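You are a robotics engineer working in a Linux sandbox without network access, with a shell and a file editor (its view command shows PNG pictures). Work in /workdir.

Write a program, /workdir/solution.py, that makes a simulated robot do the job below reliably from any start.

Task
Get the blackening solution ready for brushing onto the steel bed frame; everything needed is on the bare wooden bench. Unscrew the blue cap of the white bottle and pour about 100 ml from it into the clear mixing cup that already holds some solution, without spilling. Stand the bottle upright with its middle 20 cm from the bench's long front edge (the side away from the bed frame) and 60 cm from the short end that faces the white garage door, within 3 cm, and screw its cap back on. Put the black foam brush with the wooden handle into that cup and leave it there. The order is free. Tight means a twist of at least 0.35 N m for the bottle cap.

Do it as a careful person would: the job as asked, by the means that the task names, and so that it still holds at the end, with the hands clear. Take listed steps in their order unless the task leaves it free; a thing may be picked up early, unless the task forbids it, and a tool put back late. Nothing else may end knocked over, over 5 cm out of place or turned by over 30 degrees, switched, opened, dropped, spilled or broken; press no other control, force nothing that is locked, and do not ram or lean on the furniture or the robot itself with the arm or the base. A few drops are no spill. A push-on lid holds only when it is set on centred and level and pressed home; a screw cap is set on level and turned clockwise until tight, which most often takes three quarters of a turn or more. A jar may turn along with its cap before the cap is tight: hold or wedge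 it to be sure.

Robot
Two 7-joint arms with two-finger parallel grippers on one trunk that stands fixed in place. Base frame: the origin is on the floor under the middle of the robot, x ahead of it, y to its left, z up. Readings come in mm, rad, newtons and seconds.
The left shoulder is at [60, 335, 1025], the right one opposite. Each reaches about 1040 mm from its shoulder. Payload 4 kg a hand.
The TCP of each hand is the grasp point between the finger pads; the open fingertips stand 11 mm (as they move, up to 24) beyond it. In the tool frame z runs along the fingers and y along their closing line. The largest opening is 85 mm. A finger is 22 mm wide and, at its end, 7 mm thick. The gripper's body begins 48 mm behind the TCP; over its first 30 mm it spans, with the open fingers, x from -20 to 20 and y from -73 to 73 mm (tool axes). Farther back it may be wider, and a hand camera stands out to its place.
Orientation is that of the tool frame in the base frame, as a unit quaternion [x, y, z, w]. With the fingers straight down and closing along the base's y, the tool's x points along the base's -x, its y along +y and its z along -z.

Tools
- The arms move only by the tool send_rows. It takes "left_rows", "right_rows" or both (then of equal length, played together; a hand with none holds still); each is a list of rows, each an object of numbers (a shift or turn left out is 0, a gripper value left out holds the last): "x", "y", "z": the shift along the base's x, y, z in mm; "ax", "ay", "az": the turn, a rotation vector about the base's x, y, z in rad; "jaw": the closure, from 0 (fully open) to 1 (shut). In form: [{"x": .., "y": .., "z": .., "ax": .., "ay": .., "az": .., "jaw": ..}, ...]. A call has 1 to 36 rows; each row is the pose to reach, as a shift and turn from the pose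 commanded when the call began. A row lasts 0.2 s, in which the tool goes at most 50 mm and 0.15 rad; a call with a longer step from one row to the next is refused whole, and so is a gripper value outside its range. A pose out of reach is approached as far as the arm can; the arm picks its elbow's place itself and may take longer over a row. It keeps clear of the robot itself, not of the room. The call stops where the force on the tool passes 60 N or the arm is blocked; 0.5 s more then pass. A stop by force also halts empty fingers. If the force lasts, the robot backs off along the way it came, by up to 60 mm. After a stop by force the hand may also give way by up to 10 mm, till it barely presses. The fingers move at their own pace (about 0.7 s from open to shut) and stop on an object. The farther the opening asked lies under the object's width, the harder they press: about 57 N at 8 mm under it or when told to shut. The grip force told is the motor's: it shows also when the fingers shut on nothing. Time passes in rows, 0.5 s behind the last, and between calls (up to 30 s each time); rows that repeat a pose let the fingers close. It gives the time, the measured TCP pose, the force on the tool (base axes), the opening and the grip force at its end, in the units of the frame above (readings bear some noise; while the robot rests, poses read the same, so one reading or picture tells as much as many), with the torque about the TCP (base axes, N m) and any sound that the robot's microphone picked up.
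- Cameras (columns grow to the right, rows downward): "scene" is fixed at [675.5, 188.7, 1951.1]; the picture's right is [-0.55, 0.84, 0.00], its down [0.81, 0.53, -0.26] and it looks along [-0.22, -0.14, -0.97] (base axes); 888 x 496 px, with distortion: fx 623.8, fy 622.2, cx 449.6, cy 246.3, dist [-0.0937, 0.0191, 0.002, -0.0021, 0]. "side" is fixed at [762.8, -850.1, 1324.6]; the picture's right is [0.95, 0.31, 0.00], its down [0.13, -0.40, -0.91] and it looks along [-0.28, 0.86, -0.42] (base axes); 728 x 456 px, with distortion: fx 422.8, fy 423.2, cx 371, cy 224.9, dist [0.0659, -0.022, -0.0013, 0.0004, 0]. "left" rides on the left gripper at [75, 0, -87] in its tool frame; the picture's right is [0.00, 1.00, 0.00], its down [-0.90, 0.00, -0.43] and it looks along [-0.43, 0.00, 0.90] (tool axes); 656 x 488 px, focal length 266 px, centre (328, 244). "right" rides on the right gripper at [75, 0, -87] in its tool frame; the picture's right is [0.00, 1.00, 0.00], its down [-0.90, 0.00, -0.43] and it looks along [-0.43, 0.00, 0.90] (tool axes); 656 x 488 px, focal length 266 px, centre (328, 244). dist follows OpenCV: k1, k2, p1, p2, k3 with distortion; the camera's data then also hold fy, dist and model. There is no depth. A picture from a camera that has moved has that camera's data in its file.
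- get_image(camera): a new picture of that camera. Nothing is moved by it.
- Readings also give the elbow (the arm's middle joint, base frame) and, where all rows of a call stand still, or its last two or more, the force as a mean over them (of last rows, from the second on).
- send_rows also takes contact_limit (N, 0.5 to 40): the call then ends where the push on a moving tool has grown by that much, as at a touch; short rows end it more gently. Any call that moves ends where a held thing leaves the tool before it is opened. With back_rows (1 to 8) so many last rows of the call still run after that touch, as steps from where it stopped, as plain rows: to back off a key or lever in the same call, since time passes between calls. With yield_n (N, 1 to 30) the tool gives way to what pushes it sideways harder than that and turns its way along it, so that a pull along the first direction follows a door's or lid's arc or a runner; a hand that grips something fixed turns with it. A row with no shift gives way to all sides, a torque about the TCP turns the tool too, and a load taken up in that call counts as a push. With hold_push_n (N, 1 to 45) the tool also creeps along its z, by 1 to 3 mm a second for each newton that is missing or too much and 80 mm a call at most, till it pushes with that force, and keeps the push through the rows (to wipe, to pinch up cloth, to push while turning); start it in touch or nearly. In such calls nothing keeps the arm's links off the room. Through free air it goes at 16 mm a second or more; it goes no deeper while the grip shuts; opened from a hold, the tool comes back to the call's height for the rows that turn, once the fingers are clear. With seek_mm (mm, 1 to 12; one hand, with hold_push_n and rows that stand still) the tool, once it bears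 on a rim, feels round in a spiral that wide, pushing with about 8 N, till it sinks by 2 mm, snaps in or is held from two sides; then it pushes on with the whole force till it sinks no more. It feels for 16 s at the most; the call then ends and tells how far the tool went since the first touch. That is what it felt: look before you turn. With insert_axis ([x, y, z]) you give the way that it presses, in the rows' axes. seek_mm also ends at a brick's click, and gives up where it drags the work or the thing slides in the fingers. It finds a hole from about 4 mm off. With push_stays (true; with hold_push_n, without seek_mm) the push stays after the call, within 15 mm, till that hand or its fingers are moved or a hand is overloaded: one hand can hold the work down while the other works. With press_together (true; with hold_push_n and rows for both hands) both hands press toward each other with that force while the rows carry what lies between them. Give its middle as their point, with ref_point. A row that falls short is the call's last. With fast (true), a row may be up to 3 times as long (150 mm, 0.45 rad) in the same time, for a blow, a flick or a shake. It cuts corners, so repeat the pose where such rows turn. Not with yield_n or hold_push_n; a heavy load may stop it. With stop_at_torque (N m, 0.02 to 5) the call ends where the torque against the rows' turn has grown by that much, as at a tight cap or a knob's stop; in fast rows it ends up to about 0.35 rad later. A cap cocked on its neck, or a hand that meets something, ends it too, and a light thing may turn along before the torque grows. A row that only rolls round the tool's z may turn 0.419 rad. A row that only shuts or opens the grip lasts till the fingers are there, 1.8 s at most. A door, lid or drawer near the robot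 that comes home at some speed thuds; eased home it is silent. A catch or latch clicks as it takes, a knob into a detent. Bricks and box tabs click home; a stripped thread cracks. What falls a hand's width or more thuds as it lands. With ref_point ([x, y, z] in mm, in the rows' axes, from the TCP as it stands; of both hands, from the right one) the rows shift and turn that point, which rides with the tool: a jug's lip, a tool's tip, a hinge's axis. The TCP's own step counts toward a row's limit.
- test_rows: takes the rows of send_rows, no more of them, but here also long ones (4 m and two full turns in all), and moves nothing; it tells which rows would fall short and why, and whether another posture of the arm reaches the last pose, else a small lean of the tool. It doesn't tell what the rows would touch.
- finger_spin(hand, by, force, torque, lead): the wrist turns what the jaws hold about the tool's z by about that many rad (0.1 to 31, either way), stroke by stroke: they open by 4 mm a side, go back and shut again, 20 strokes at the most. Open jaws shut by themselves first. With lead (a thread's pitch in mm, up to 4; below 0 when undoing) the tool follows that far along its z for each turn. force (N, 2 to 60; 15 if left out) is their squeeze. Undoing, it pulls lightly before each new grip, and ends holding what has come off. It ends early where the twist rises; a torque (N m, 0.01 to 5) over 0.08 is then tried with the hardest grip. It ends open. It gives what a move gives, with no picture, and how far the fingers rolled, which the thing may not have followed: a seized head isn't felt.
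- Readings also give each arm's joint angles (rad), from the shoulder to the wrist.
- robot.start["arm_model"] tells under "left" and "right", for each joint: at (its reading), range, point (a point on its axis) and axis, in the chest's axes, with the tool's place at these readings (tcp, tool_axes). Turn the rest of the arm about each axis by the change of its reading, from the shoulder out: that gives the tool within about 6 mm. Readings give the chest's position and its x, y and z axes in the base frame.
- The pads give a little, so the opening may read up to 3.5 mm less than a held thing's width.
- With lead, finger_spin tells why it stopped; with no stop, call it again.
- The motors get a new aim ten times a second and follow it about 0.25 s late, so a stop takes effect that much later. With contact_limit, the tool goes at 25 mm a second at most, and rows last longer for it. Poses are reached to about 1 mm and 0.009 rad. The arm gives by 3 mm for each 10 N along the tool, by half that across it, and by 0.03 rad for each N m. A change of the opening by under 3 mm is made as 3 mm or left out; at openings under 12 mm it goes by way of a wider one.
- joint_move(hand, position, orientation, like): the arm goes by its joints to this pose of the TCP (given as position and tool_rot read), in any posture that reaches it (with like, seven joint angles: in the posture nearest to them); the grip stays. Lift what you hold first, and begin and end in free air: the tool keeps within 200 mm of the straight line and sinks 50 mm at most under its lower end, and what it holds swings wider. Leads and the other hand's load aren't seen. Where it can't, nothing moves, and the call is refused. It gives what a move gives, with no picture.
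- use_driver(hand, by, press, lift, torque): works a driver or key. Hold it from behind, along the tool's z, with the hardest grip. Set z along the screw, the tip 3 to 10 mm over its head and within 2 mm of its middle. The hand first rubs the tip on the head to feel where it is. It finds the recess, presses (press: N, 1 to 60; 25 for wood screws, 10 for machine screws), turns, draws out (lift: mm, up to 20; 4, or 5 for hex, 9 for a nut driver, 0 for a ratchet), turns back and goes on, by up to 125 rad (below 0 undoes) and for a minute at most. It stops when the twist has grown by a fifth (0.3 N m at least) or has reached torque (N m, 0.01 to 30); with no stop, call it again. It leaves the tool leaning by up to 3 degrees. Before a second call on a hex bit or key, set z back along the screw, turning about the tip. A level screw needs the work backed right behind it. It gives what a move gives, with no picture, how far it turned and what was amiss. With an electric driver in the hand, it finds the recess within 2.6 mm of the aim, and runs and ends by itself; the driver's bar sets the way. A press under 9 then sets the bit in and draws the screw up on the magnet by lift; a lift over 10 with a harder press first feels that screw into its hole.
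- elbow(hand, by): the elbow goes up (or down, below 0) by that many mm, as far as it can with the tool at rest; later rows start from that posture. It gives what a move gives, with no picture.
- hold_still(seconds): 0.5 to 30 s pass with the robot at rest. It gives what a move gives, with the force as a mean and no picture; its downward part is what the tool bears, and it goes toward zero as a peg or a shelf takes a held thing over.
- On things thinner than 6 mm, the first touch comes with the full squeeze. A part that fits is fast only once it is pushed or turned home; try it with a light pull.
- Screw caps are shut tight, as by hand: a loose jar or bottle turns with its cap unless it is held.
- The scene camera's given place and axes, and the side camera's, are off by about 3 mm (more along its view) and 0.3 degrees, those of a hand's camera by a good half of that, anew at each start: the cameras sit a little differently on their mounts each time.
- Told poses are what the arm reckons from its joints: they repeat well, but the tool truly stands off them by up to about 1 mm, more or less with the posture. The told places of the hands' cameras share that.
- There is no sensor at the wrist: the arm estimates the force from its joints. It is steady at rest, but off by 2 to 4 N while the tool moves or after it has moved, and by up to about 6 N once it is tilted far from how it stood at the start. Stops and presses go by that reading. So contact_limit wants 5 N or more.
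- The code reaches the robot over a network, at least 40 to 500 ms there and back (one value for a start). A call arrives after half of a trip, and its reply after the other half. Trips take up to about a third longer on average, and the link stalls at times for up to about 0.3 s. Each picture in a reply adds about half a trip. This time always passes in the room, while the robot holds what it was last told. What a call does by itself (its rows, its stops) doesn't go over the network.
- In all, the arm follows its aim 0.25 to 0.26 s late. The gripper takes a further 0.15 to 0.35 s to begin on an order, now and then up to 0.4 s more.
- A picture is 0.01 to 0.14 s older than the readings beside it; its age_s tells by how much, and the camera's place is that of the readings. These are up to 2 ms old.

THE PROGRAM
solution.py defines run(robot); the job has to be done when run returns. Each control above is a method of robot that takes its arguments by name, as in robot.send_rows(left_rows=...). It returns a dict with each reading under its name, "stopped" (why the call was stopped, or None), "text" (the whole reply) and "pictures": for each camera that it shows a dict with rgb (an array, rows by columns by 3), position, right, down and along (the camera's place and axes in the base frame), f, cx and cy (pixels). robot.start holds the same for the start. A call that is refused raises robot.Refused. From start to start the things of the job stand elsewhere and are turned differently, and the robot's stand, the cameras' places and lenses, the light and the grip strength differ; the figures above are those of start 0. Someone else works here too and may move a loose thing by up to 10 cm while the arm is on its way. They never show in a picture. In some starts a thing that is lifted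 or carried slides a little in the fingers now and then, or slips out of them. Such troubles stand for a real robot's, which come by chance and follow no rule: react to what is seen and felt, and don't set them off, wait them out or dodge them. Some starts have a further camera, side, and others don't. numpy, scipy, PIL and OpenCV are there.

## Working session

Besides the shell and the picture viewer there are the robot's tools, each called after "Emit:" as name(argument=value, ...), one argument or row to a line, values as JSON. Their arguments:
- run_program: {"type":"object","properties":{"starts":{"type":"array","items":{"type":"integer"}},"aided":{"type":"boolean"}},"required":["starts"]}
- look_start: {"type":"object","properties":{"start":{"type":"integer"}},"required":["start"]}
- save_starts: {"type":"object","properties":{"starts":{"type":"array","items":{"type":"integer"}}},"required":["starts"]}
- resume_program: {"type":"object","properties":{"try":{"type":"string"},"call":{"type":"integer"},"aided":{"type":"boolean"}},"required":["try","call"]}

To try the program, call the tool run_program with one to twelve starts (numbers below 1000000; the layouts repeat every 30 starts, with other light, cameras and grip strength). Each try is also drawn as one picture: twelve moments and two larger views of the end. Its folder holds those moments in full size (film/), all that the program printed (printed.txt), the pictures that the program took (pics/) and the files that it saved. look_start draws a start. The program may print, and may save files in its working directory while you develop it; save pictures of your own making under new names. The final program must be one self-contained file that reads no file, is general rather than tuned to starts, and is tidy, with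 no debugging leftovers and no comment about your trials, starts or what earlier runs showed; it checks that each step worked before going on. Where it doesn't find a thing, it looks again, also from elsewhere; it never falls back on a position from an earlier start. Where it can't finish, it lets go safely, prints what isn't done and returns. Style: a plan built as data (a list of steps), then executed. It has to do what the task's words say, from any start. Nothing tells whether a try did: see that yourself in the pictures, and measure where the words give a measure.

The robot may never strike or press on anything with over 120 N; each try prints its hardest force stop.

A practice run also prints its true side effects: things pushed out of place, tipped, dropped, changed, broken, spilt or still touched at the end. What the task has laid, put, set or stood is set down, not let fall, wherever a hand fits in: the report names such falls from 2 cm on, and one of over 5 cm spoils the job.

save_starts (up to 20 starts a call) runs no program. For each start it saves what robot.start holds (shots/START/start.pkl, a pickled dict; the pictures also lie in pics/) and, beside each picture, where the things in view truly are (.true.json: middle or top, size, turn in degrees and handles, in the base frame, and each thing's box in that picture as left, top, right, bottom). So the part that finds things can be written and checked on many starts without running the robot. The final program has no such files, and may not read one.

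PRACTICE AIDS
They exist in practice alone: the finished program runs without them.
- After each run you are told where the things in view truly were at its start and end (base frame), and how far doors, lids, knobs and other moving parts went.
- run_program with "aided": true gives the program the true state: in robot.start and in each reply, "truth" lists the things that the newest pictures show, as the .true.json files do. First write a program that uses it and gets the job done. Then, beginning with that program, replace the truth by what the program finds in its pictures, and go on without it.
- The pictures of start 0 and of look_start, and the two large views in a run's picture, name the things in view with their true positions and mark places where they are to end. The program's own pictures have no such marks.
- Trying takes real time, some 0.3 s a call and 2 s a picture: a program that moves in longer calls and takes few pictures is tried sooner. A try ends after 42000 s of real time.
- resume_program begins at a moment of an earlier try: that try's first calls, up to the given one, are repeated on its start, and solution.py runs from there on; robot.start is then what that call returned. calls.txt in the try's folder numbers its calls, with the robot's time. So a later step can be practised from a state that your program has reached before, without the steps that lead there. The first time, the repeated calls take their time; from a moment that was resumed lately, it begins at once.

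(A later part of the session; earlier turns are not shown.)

```bash
cd /workdir && sed -n 346,700p src/g_job.py
```

```text
        right.grip(CAP_SQUEEZE)
        self.cap_sight = self.see_cap(right.view())
        if abs(self.cap_sight[0]) > 7:
            raise Trouble("the cap is not in the middle of the fingers")
        right.load, self.room.cap = CAP_BALLS, None
        right.go(on_bench(right.p, CAP_LOOK), step=12)

    def uncap(self):
        if self.right.load is not CAP_BALLS:
            self.stand_for_work()
            if self.capped:
                self.unscrew()
        self.lay_cap()
        if self.room.cap is None:
            self.search("cap")

    def set_cap_on(self):
        """Brings the held cap onto the neck and leaves it there, with the fingers round it."""
        right, xy = self.right, self.bottle_place()[:2]
        over = on_bench(xy, CAP_TOP + CAP_LOOK)
        R = right.upright(over, WRIST_END)
        right.travel(over, R)
        for _ in range(2):
            view = right.view()
            slide = self.see_cap(view) - self.cap_sight
            slide *= np.abs(slide) > (2.5, np.inf, 3.5)
            if slide[2] < -11:
                raise Trouble("the cap has slid too far between the fingers")
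            xy = self.look_down(view, mouth_score, xy)
            over[:2] = xy - (R @ (self.cap_aim + slide))[:2]
            right.go(over, R)
        right.go(on_bench(over, NECK_TOP + CAP_HEIGHT + CAP_GRIP + slide[2] + 8), R, step=12)
        self.left.view()  #dbg
        reply = right.send([{}] * 3, hold_push_n=9, seek_mm=4)
        note("seek", right.p, right.read("force"), reply["stopped"], reply["text"][-200:].replace("\n", " | "))  #dbg
        slide = self.see_cap(right.view()) - self.cap_sight
        self.see_bottle()
        if not self.capped:
            raise Trouble("the cap has not found the neck")
        right.load = NO_BALLS
        if norm(slide) > 4:
            right.grip(CAP_OPENING)
            right.go(right.p + R @ (slide * (1, 0, 1)), step=8)

    def recap(self):
        right = self.right
        self.lay_cap()
        self.stand_for_work()
        if self.capped:
            self.unscrew()
            self.lay_cap()
        self.take_cap()
        self.set_cap_on()
        for _ in range(3):
            why = self.spin(by=14.0, torque=CAP_TWIST, lead=3.0)
            if why:
                break
        right.grip(CAP_OPENING)
        right.go(on_bench(right.p, CAP_TOP + CAP_LOOK), step=15)
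        if "twist" not in why or not self.cap_level() < min(self.cap_seat + 2.8, BENCH_TOP + CAP_TOP):
            raise Trouble("the cap has not gone home")
        right.park()

    # ------------------------------------------------------------ pouring

    def watch(self):
        """The right camera's view, without what the bottle hides."""
        foot, axes = self.grip.thing(self.left.p, self.left.R)
        return self.right.view(rings(BOTTLE[:4] + (0, 4), foot, axes), rings(BOTTLE[3:] + (2, 5), foot, axes))

    def stand_by_cup(self):
        """Has the bottle beside the cup and the right camera over it. Gives the heading and the side for pouring."""
        left, right, room = self.left, self.right, self.room
        right.park()
        self.take_bottle()
        if self.bottle_slide() > 16:
            self.stand_for_work()
        self.update()
        if room.cup is None:
            self.locate("cup")
        yaw, side, way, watch = plan_pour(left, right, self.grip, self.bottle_place(), self.spurned)
        self.carry(*way)
        left.go(*pour_poses(self.grip, room.cup, yaw, side, 0.0), step=15)
        right.travel(*watch)
        self.see_bottle()
        if self.bottle_slide() > 16:
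            raise Trouble("the bottle has slid too far between the fingers")
        view = self.watch()
        cup = self.spot("cup", view, room.cup, 115)
        if cup is None:
            self.spurned.append(view.origin)
            right.park()
            self.locate("cup")
            raise Trouble("the cup was not under the camera")
        error, room.cup = cup - room.cup, cup
        if norm(error) > 20:
            raise Trouble("the cup has been moved")
        if norm(error) < 13:
            self.scene_error[:2] += error
        if find_level(view, cup)[1] < 0.2:
            self.spurned.append(view.origin)
            raise Trouble("the level in the cup is not to be seen")
        return yaw, side

    def pour(self):
        """Tilts in steps till it runs, then by what is missing; the last word has the level at rest."""
        yaw, side = self.stand_by_cup()
        left, cup = self.left, self.room.cup

        def tilt():
            return np.arccos(min(self.grip.thing(left.p, left.R)[1][2, 2], 1.0))

        def tilt_to(angle, swing):
            angles = np.linspace(tilt(), min(angle, MOST_TILT), 12)
            left.go(*pour_poses(self.grip, cup, yaw, side, angles), step=20, swing=swing)
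            self.check_bottle()

        def volume():
            view = self.watch()
            note("t %.1f tilt %.1f holds %.0f level %.2f clear %.2f cup %.2f" % (self.link.readings["clock"], np.degrees(tilt()), retained(tilt()), *find_level(view, cup), rim_score(view, cup)), "ml %.0f" % (cup_volume(find_level(view, cup)[0]) - (self.cup_held or 0)))  #dbg
            if rim_score(view, cup) < 0.3:
                raise Trouble("the cup is no longer under the bottle")
            return cup_volume(find_level(view, cup)[0])

        def missing(wait=0.0):
            if wait:
                self.link.call("hold_still", seconds=wait)
                self.see_bottle()
            self.poured = volume() - self.cup_held
            return POUR_ML - self.poured

        def can_tilt_on():
            return tilt() < MOST_TILT - 0.05

        try:
            tilt_to(DRY_TILT, 0.08)
            self.see_bottle()
            if self.poured < 8:
                self.cup_held = volume()
            wanted = missing()
            if wanted < 8:
                return
            while can_tilt_on():
                tilt_to(tilt_for(retained(tilt()) - min(28, max(wanted, 15))), 0.05)
                if missing() < wanted - 8:
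                    break
            for _ in range(4):
                wanted = missing(1.5)
                if wanted < 8 or not can_tilt_on():
                    break
                tilt_to(tilt_for(retained(tilt()) - wanted), 0.006)
            for _ in range(3):
                steepest, empty = tilt(), not can_tilt_on()
                tilt_to(steepest - 0.3, 0.1)
                wanted = missing(2.5)
                if wanted < 8 or empty:
                    break
                tilt_to(steepest - 0.05, 0.05)
                tilt_to(tilt_for(retained(steepest) - wanted), 0.008)
                self.link.call("hold_still", seconds=2.0)
        finally:
            if self.holds_bottle():
                tilt_to(0.0, 0.1)
        volume()  #dbg

    # ------------------------------------------------------------ the brush

    def holds_brush(self, hand):
        return abs(hand.width - 2 * HANDLE_RADIUS) < 4

    def take_brush(self):
        """Picks the brush up by its handle. Where this grip won't do for the cup, gives a place to lay it first."""
        room = self.room
        hand, grip, stopover = plan_pick(self.hands, self.locate("brush"))
        p, R = grip.tool(*lying(room.brush))
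        hand.grip(BRUSH_OPENING)
        hand.travel(p - BRUSH_STAND_OFF * R[:, 2], R)
        view, offsets = hand.view(), np.arange(-20, 21, 2.0)
        pose, value = find_near(lambda b: near_brush_score(view, b), room.brush, offsets, offsets, offsets[::2] / 130)
        note("brush near", pose, "%.2f" % value)  #dbg
        if value < 0.48:
            raise Trouble("the brush is not under the hand")
        p, R = grip.tool(*lying(pose))
        hand.go(p - np.array([65, 20])[:, None] * R[:, 2], R, step=15)
        if hand.touch(p, force=8, step=2.5):
            hand.go(hand.p + 1.5 * UP)
        view = hand.view()
        note("handle", hand.p - p, *find_near(lambda b: handle_score(view, b), pose, offsets[7:14], offsets[7:14], offsets[9:12] / 60))  #dbg
        if find_near(lambda b: handle_score(view, b), pose, offsets[7:14], offsets[7:14], offsets[9:12] / 60)[1] < 0.14:
            raise Trouble("the handle is not between the fingers")
        hand.grip(0)
        note("brush width", hand.width, hand.p)  #dbg
        if not self.holds_brush(hand):
            raise Trouble("the fingers have missed the handle")
        hand.load, self.brush_hold, room.brush = grip.load(BRUSH_BALLS), (hand, grip, pose), None
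        hand.go(hand.p + 40 * UP, step=10)
        return stopover

    def release_brush(self):
        hand = self.brush_hold[0]
        if not self.holds_brush(hand):
            raise Trouble("the brush is not in the hand")
        hand.grip(BRUSH_OPENING)
        hand.load, self.brush_hold = NO_BALLS, None

    def lay_brush(self, pose=None):
        """Lays the brush on the bench, at that pose or where it lay, if a hand has it."""
        if self.brush_hold is not None:
            hand, grip, home = self.brush_hold
            pose = home if pose is None else pose
            p, R = grip.tool(*lying(pose))
            hand.travel(p + 50 * UP, R)
            hand.go(p + 16 * UP, R, step=15)
            hand.touch(p, force=8)
            self.release_brush()
            self.room.brush = pose
            hand.go(hand.p - BRUSH_STAND_OFF * R[:, 2], step=20)
            hand.park()

    def check_cup(self):
        """Makes sure that the scene camera shows the cup nowhere else, and no bare wood in its place."""
        cup, view = self.room.cup, self.update()
        note("bare at cup %.2f" % view.share(view.wood, rings([(20, 15), (20, 28)], on_bench(cup))))  #dbg
        if self.room.cup is not cup or view.share(view.wood, rings([(20, 15), (20, 28)], on_bench(cup))) > 0.5:
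            raise Trouble("the cup has been moved")

    def dip_brush(self):
        room = self.room
        self.locate("cup")
        if self.brush_hold is None:
            stopover = self.take_brush()
            if stopover is not None:
                self.lay_brush(stopover)
                self.take_brush()
        hand, grip, _ = self.brush_hold
        cost, yaw, lean = (value[0] for value in plan_dip(hand, grip[None]))
        note("dip", hand.name, cost, yaw, lean)  #dbg
        if not np.isfinite(cost):
            self.lay_brush()
            raise Trouble("this grip won't get the brush into the cup")
        hand.travel(*dip_poses(grip, room.cup, yaw, lean, HIGH_CARRY))
        self.check_cup()
        hand.view()  #dbg
        if hand.touch(dip_poses(grip, room.cup, yaw, lean, 70)[0], force=7, step=5):
            raise Trouble("the brush has met something over the cup")
        self.check_cup()
        met = hand.touch(dip_poses(grip, room.cup, yaw, lean, 0)[0], force=7, step=4)
        note("dipped", met, hand.p - dip_poses(grip, room.cup, yaw, lean, 0)[0], hand.width)  #dbg
        if met and norm(hand.p - dip_poses(grip, room.cup, yaw, lean, 0)[0]) > 35:
            raise Trouble("the brush has not gone down into the cup")
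        self.release_brush()
        room.dipped = True
        hand.go(backing_away(hand.p, hand.R), step=15)
        hand.view()  #dbg
        hand.park()
        view = self.update()
        note("dipped score %.2f" % dipped_score(view, room.cup))  #dbg
        room.brush = self.spot("brush", view)
        if room.brush is not None:
            room.dipped = False
            raise Trouble("the brush lies on the bench")

    # ------------------------------------------------------------ at the end, and after a trouble

    def look_over(self):
        """Makes sure that the bottle has stayed in its place."""
        goal = self.room.bench.point(GOAL_FROM_FRONT, GOAL_FROM_END)
        if self.grip is not None or norm(self.locate("bottle") - goal) > 22:
            self.place_bottle()

    def recover(self):
        """Notes what the hands have lost, and frees them."""
        left, right = self.hands
        left.view(); right.view(); self.overview()  #dbg
        if self.grip is not None and not self.holds_bottle():
            self.grip, left.load = None, NO_BALLS
            left.grip(FULL_OPENING)
            left.follow([left.p - 90 * left.R[:, 2] * (1, 1, 0.3)], left.R, step=20)
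        if right.load is CAP_BALLS and not self.holds_cap():
            right.load = NO_BALLS
        if self.brush_hold is not None and not self.holds_brush(self.brush_hold[0]):
            self.brush_hold[0].load, self.brush_hold = NO_BALLS, None
        for hand in self.hands:
            if not len(hand.load) and hand.width < CAP_OPENING - 5:
                hand.grip(CAP_OPENING)

    def let_go(self):
        """Sets down whatever the hands hold, and takes them out of the way."""
        for part in (self.lay_cap, self.lay_brush, self.right.park, self.stand_bottle_aside, self.left.park):
            try:
                part()
            except Trouble as trouble:
                print(f"Letting go: {trouble}.")
                self.recover()


Step = namedtuple("Step", "what do needs", defaults=(None,))
PLAN = [
    Step("find the bench and the things on it", Job.survey),
    Step("unscrew the cap", Job.uncap, needs=Job.survey),
    Step("pour 100 ml into the cup", Job.pour, needs=Job.uncap),
    Step("screw the cap back on", Job.recap, needs=Job.uncap),
    Step("stand the bottle in its place", Job.place_bottle, needs=Job.survey),
    Step("put the brush into the cup", Job.dip_brush, needs=Job.survey),
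    Step("see that the bottle has stayed in its place", Job.look_over, needs=Job.place_bottle),
]


def attempt(job, step):
    """Does the step, beginning it again after a trouble. Tells whether it is done; if not, the hands have let go."""
    for _ in range(ATTEMPTS):
        try:
            note("t %.0f" % job.link.readings["clock"], "=====", step.what)  #dbg
            step.do(job)
            return True
        except Trouble as trouble:
            print(f"Trying to {step.what}: {trouble}.")
            note("TROUBLE", trouble)  #dbg
            job.recover()
    job.let_go()
    return False


def run(robot):
    job, done = Job(robot), [None]
    for step in PLAN:
        if step.needs in done and attempt(job, step):
            done.append(step.do)
    print(f"Poured about {job.poured:.0f} ml.")
    for step in PLAN:
        if step.do not in done:
            print(f"Not done: {step.what}.")
    note("t %.0f" % job.link.readings["clock"], "END poured %.0f" % job.poured)  #dbg
```

```bash
cd /workdir && cat dev/lib.py dev/ed.py dev/p1.py; echo ------; cat dev/p4.py; echo ------; cat dev/h1.py; cat tab.py; cat src/build.sh; ls dev runs
```

```text
import sys, glob, json, pickle, time; sys.path.insert(0,'/workdir')
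_src=''.join(open(f).read() for f in sorted(glob.glob('/workdir/src/*.py')))
open('/tmp/all.py','w').write(_src)
exec(compile(_src,'/tmp/all.py','exec'))
from geo import load, pic
from tab import truth
np.set_printoptions(precision=2,suppress=True,linewidth=170)
def sub(path, old, new, count=1):
    path='/workdir/src/'+path; s=open(path).read(); assert s.count(old)>=1, (path, old[:60]); open(path,'w').write(s.replace(old,new,count))
def cut(path, a, b, new):
    path='/workdir/src/'+path; s=open(path).read(); i=s.index(a); j=s.index(b,i) if b else len(s); open(path,'w').write(s[:i]+new+s[j:])
# offline planner test on saved starts
from lib import *
class Fake:
    class Refused(Exception): pass
    def __init__(s,d): s.start=d
    def get_image(s,camera): return {'pictures':s.start['pictures']}
def put(hand,p,R,width=None):
    q,e,_=hand.arm.solve(p,R); r=hand.link.readings
    r[hand.name+'_position']=p; r[hand.name+'_tool_rot']=Rotation.from_matrix(R).as_quat(); r[hand.name+'_joint angles']=q; r[hand.name+'_elbow']=e
    if width is not None: r[hand.name+'_grip_width']=width
def trav(hand,p,R):
    c=hand.plan_travel(p,R); dq=np.abs(np.diff(np.vstack([hand.read('joint angles'),c[3]]),axis=0)).max(1).sum(); put(hand,p,R); return '%.1f(%d,%d,%.1f%s)'%(*c[:3],dq,'v'*(len(c[3])-1))
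def park(h): return trav(h,h.rest,h.upright(h.rest,np.clip(h.read('joint angles')[6],-2.4,2.4)))
import lib; lib.note=lambda *a:None
def setup(s):
    d=load(s); job=Job(Fake(d)); job.link.readings=dict(d); job.survey(); return job
if __name__=='__main__':
  for s in map(int,sys.argv[1:]):
    t=time.time(); job=setup(s); L,Rr=job.hands; room=job.room; out=['%2d'%s]
    try:
        out+=[park(Rr)]; yaws,costs=side_costs(L,room.bottle); k=cheapest(costs+np.abs(yaws-rad(-35))/8,'take'); yaw=yaws[k]
        out+=['take %.0f %.1f'%(np.degrees(yaw),costs[k]),trav(L,*side_approach(room.bottle,yaw,STAND_OFF))]
        put(L,*side_approach(room.bottle,yaw,0.),68.5); job.set_grip(SIDE_GRIP); place=job.bottle_place()
        c=work_costs(L,Rr,place[None])[0]; out+=['here %.1f'%c]
        if c>=0.9:
            place,p,R=plan_work_spot(L,Rr,job.grip,place); put(L,p[-1],R[-1]); out+=['->%d,%d,%d %.1f lift %d'%(*place[:2],np.degrees(place[3]),work_costs(L,Rr,place[None])[0],p[0,2]-883)]
        over=on_bench(place,CAP_TOP+CAP_LOOK); out+=[trav(Rr,over,Rr.upright(over,0.54))]; Rr.load=CAP_BALLS; put(Rr,over,Rr.upright(over,0),33); out+=[park(Rr)]
        lib.note=lambda *a:out.append(' '.join(map(str,a)))
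        yaw,side,way,watch=plan_pour(L,Rr,job.grip,job.bottle_place(),[]); lib.note=lambda *a:None
        put(L,way[0][-1],way[1][-1]); eye=watch[0]+watch[1]@CAMERA_AT
        out+=['eye %d %d'%(norm(eye[:2]-room.cup),eye[2]-800),trav(Rr,*watch),park(Rr)]
        place,p,R=plan_work_spot(L,Rr,job.grip,job.bottle_place()); put(L,p[-1],R[-1]); out+=['->%d,%d,%d %.1f'%(*place[:2],np.degrees(place[3]),work_costs(L,Rr,place[None])[0])]
        Rr.load=NO_BALLS
        goal=room.bench.point(200.,600.); yaws,costs=side_costs(L,goal); ends=np.c_[np.tile(goal,(len(yaws),1)),0*yaws,yaws]
        e,p,R=first_carry(L,job.grip,place,ends,costs+np.abs(yaws-place[3])/8,Rr.balls,'goal'); out+=['\n      goal gap %d yaw %d lift %d'%(standing_gap(room,goal),np.degrees(e[3]),p[0,2]-883)]
        job.set_grip(None); room.bottle=goal; put(L,*side_approach(goal,e[3],STAND_OFF),85); out+=[park(L)]
        lib.note=lambda *a:out.append(' '.join(map(str,a)))
        for _ in range(2):
            hand,grip,stop=plan_pick(job.hands,room.brush)
            if stop is None: break
            room.brush=stop
        lib.note=lambda *a:None
        p,R=grip.tool(*lying(room.brush)); out+=[trav(hand,p-100*R[:,2],R)]; put(hand,p+35*UP,R,11); hand.load=grip.load(BRUSH_BALLS); room.brush=None
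        c,yaw,lean=(v[0] for v in plan_dip(hand,grip[None])); out+=['dip %.1f %d %d'%(c,np.degrees(yaw),np.degrees(lean)),trav(hand,*dip_poses(grip,room.cup,yaw,lean,HIGH_CARRY))]
        hand.load=NO_BALLS; put(hand,*dip_poses(grip,room.cup,yaw,lean,70),64); out+=[park(hand)]
    except Trouble as e: out+=['TROUBLE',str(e)]
    print(*out,'t%.0f'%(time.time()-t),flush=True)
------
# offline pour planner test
from p1 import *
for s in map(int,sys.argv[1:]):
    t=time.time(); job=setup(s); L,Rr=job.hands; room=job.room; out=['%2d'%s]
    try:
        park(Rr); yaws,costs=side_costs(L,room.bottle); k=cheapest(costs+np.abs(yaws-rad(-35))/8,'take'); yaw=yaws[k]
        put(L,*side_approach(room.bottle,yaw,0.),68.5); job.set_grip(SIDE_GRIP); place=job.bottle_place()
        if work_costs(L,Rr,place[None])[0]>=0.9:
            place,p,R=plan_work_spot(L,Rr,job.grip,place); put(L,p[-1],R[-1])
        over=on_bench(place,CAP_TOP+CAP_LOOK); Rr.load=CAP_BALLS; put(Rr,over,Rr.upright(over,2.6),33); out+=[park(Rr)]
        lib.note=lambda *a:out.append(' '.join(map(str,a)))
        t=time.time(); yaw,side,way,watch=plan_pour(L,Rr,job.grip,job.bottle_place(),[]); lib.note=lambda *a:None; out+=['t%.1f'%(time.time()-t)]
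        put(L,way[0][-1],way[1][-1]); out+=[trav(Rr,*watch),park(Rr)]
    except Trouble as e: out+=['TROUBLE',str(e)]
    print(*out,flush=True)
------
from lib import *
def tool_of(p):
    A=np.array([p['right'],p['down'],p['along']]); R=Rotation.from_matrix(A.T@CAMERA_AXES).as_matrix()
    return np.array(p['position'])-R@CAMERA_AT,R
def held_score(view, foot, axis, capped):
    body = Round(view, foot, axis)
    if capped:
        top = cap_score(view, foot + (CAP_TOP - CAP_HEIGHT) * axis, axis)
    else:
        top = view.edge(body.hoop(NECK_TOP, NECK_RADIUS - 0.5))
    return 0.7*view.edge(body.flanks(BOTTLE, np.linspace(100, 153 if capped else 166, 30))) + 0.3*top
def fit(v,tp,R,capped,tilt=True):
    foot,axes=SIDE_GRIP.thing(tp,R)
    def f(P):
        ax=apply(axes@turn((0,1,0),P[:,3]/100),UP) if tilt else np.broadcast_to(axes[:,2],(len(P),3))
        return held_score(v,foot+GRIP_HEIGHT*axes[:,2]+P[:,:3]@axes.T-GRIP_HEIGHT*ax,ax,capped)
    P=np.stack(grid(np.arange(-14,14.1,2),np.arange(-3,3.1,1),np.arange(-30,10,1.)),-1)
    if tilt: P=np.c_[P,0*P[:,0]]
    p,val=best_of(f,P)
    return polish(f,p,(3,1.5,2,4)[:len(p)],3)
if __name__=='__main__':
  for s in map(int,sys.argv[1:]):
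    for f in sorted(glob.glob(f'/workdir/runs/007_start{s}/pics/*_left.json')):
        p=pic(f[:-5]); tp,R=tool_of(p)
        rgb=p['rgb'][200:260,300:356].reshape(-1,3).mean(0)
        v=View(p,[tp+b@R.T for b in hand_blocks(68.5)])
        if abs(tp[2]-1155)<30 or tp[2]>1165: continue
        capped=v.blue[60:130,290:366].mean()>0.3
        t=time.time(); a,va=fit(v,tp,R,capped,False); t=time.time()-t
        if va<0.45: continue
        b,vb=fit(v,tp,R,capped,True)
        print(s,f[-13:-10],'cap' if capped else '   ','z %.0f'%tp[2],a,'%.2f'%va,b,'%.2f'%vb,'%.1fs'%t)
import pickle, json, glob, numpy as np
def truth(s):
    T={}
    for f in glob.glob(f'/workdir/shots/{s}/pics/*.true.json'):
        for t in json.load(open(f))['things']: T[t['name']]=t
    return T
if __name__=='__main__':
  for s in range(40):
    d=pickle.load(open(f'/workdir/shots/{s}/start.pkl','rb'))
    T=truth(s)
    b=T.get('bare bench top')
    def g(n):
        t=T.get(n)
        return None if t is None else (t['centre'][:2],t['yaw'])
    print(s,'bench',b and (b['top'],b['yaw']),len(d['pictures']),'bot',g('blackener bottle'),'cup',g('mixing cup'),'brush',g('foam brush'),[(k,T[k].get('centre')) for k in T if k not in ('bare bench top','blackener bottle','bottle cap','mixing cup','foam brush')])
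#!/bin/bash
# build.sh [final] [extra files] -> solution.py
cd /workdir
if [ "$1" = final ]; then cat src/*.py | grep -v '#dbg' > solution.py
else cat src/*.py "$@" > solution.py; fi
python3 -m py_compile solution.py && wc -l solution.py
dev:
b1.py
base.py
c1.py
c2.py
c3.py
c4.py
c5.py
crop.py
e1.py
e2.py
ed.py
h1.py
h2.py
h3.py
k1.py
k2.py
lib.py
mk.sh
mont.py
p1.py
p2.py
p3.py
p4.py
t1.py
t2.py
t3.py
t4.py
t5.py
t6.py
t7.py
t8.py
t9.py
watchpics.py

runs:
003_start4
004_start0
005_start0
006_start0
006_start3
007_start0
007_start1
007_start10
007_start11
007_start2
007_start3
007_start4
007_start5
007_start6
007_start7
007_start8
007_start9
```

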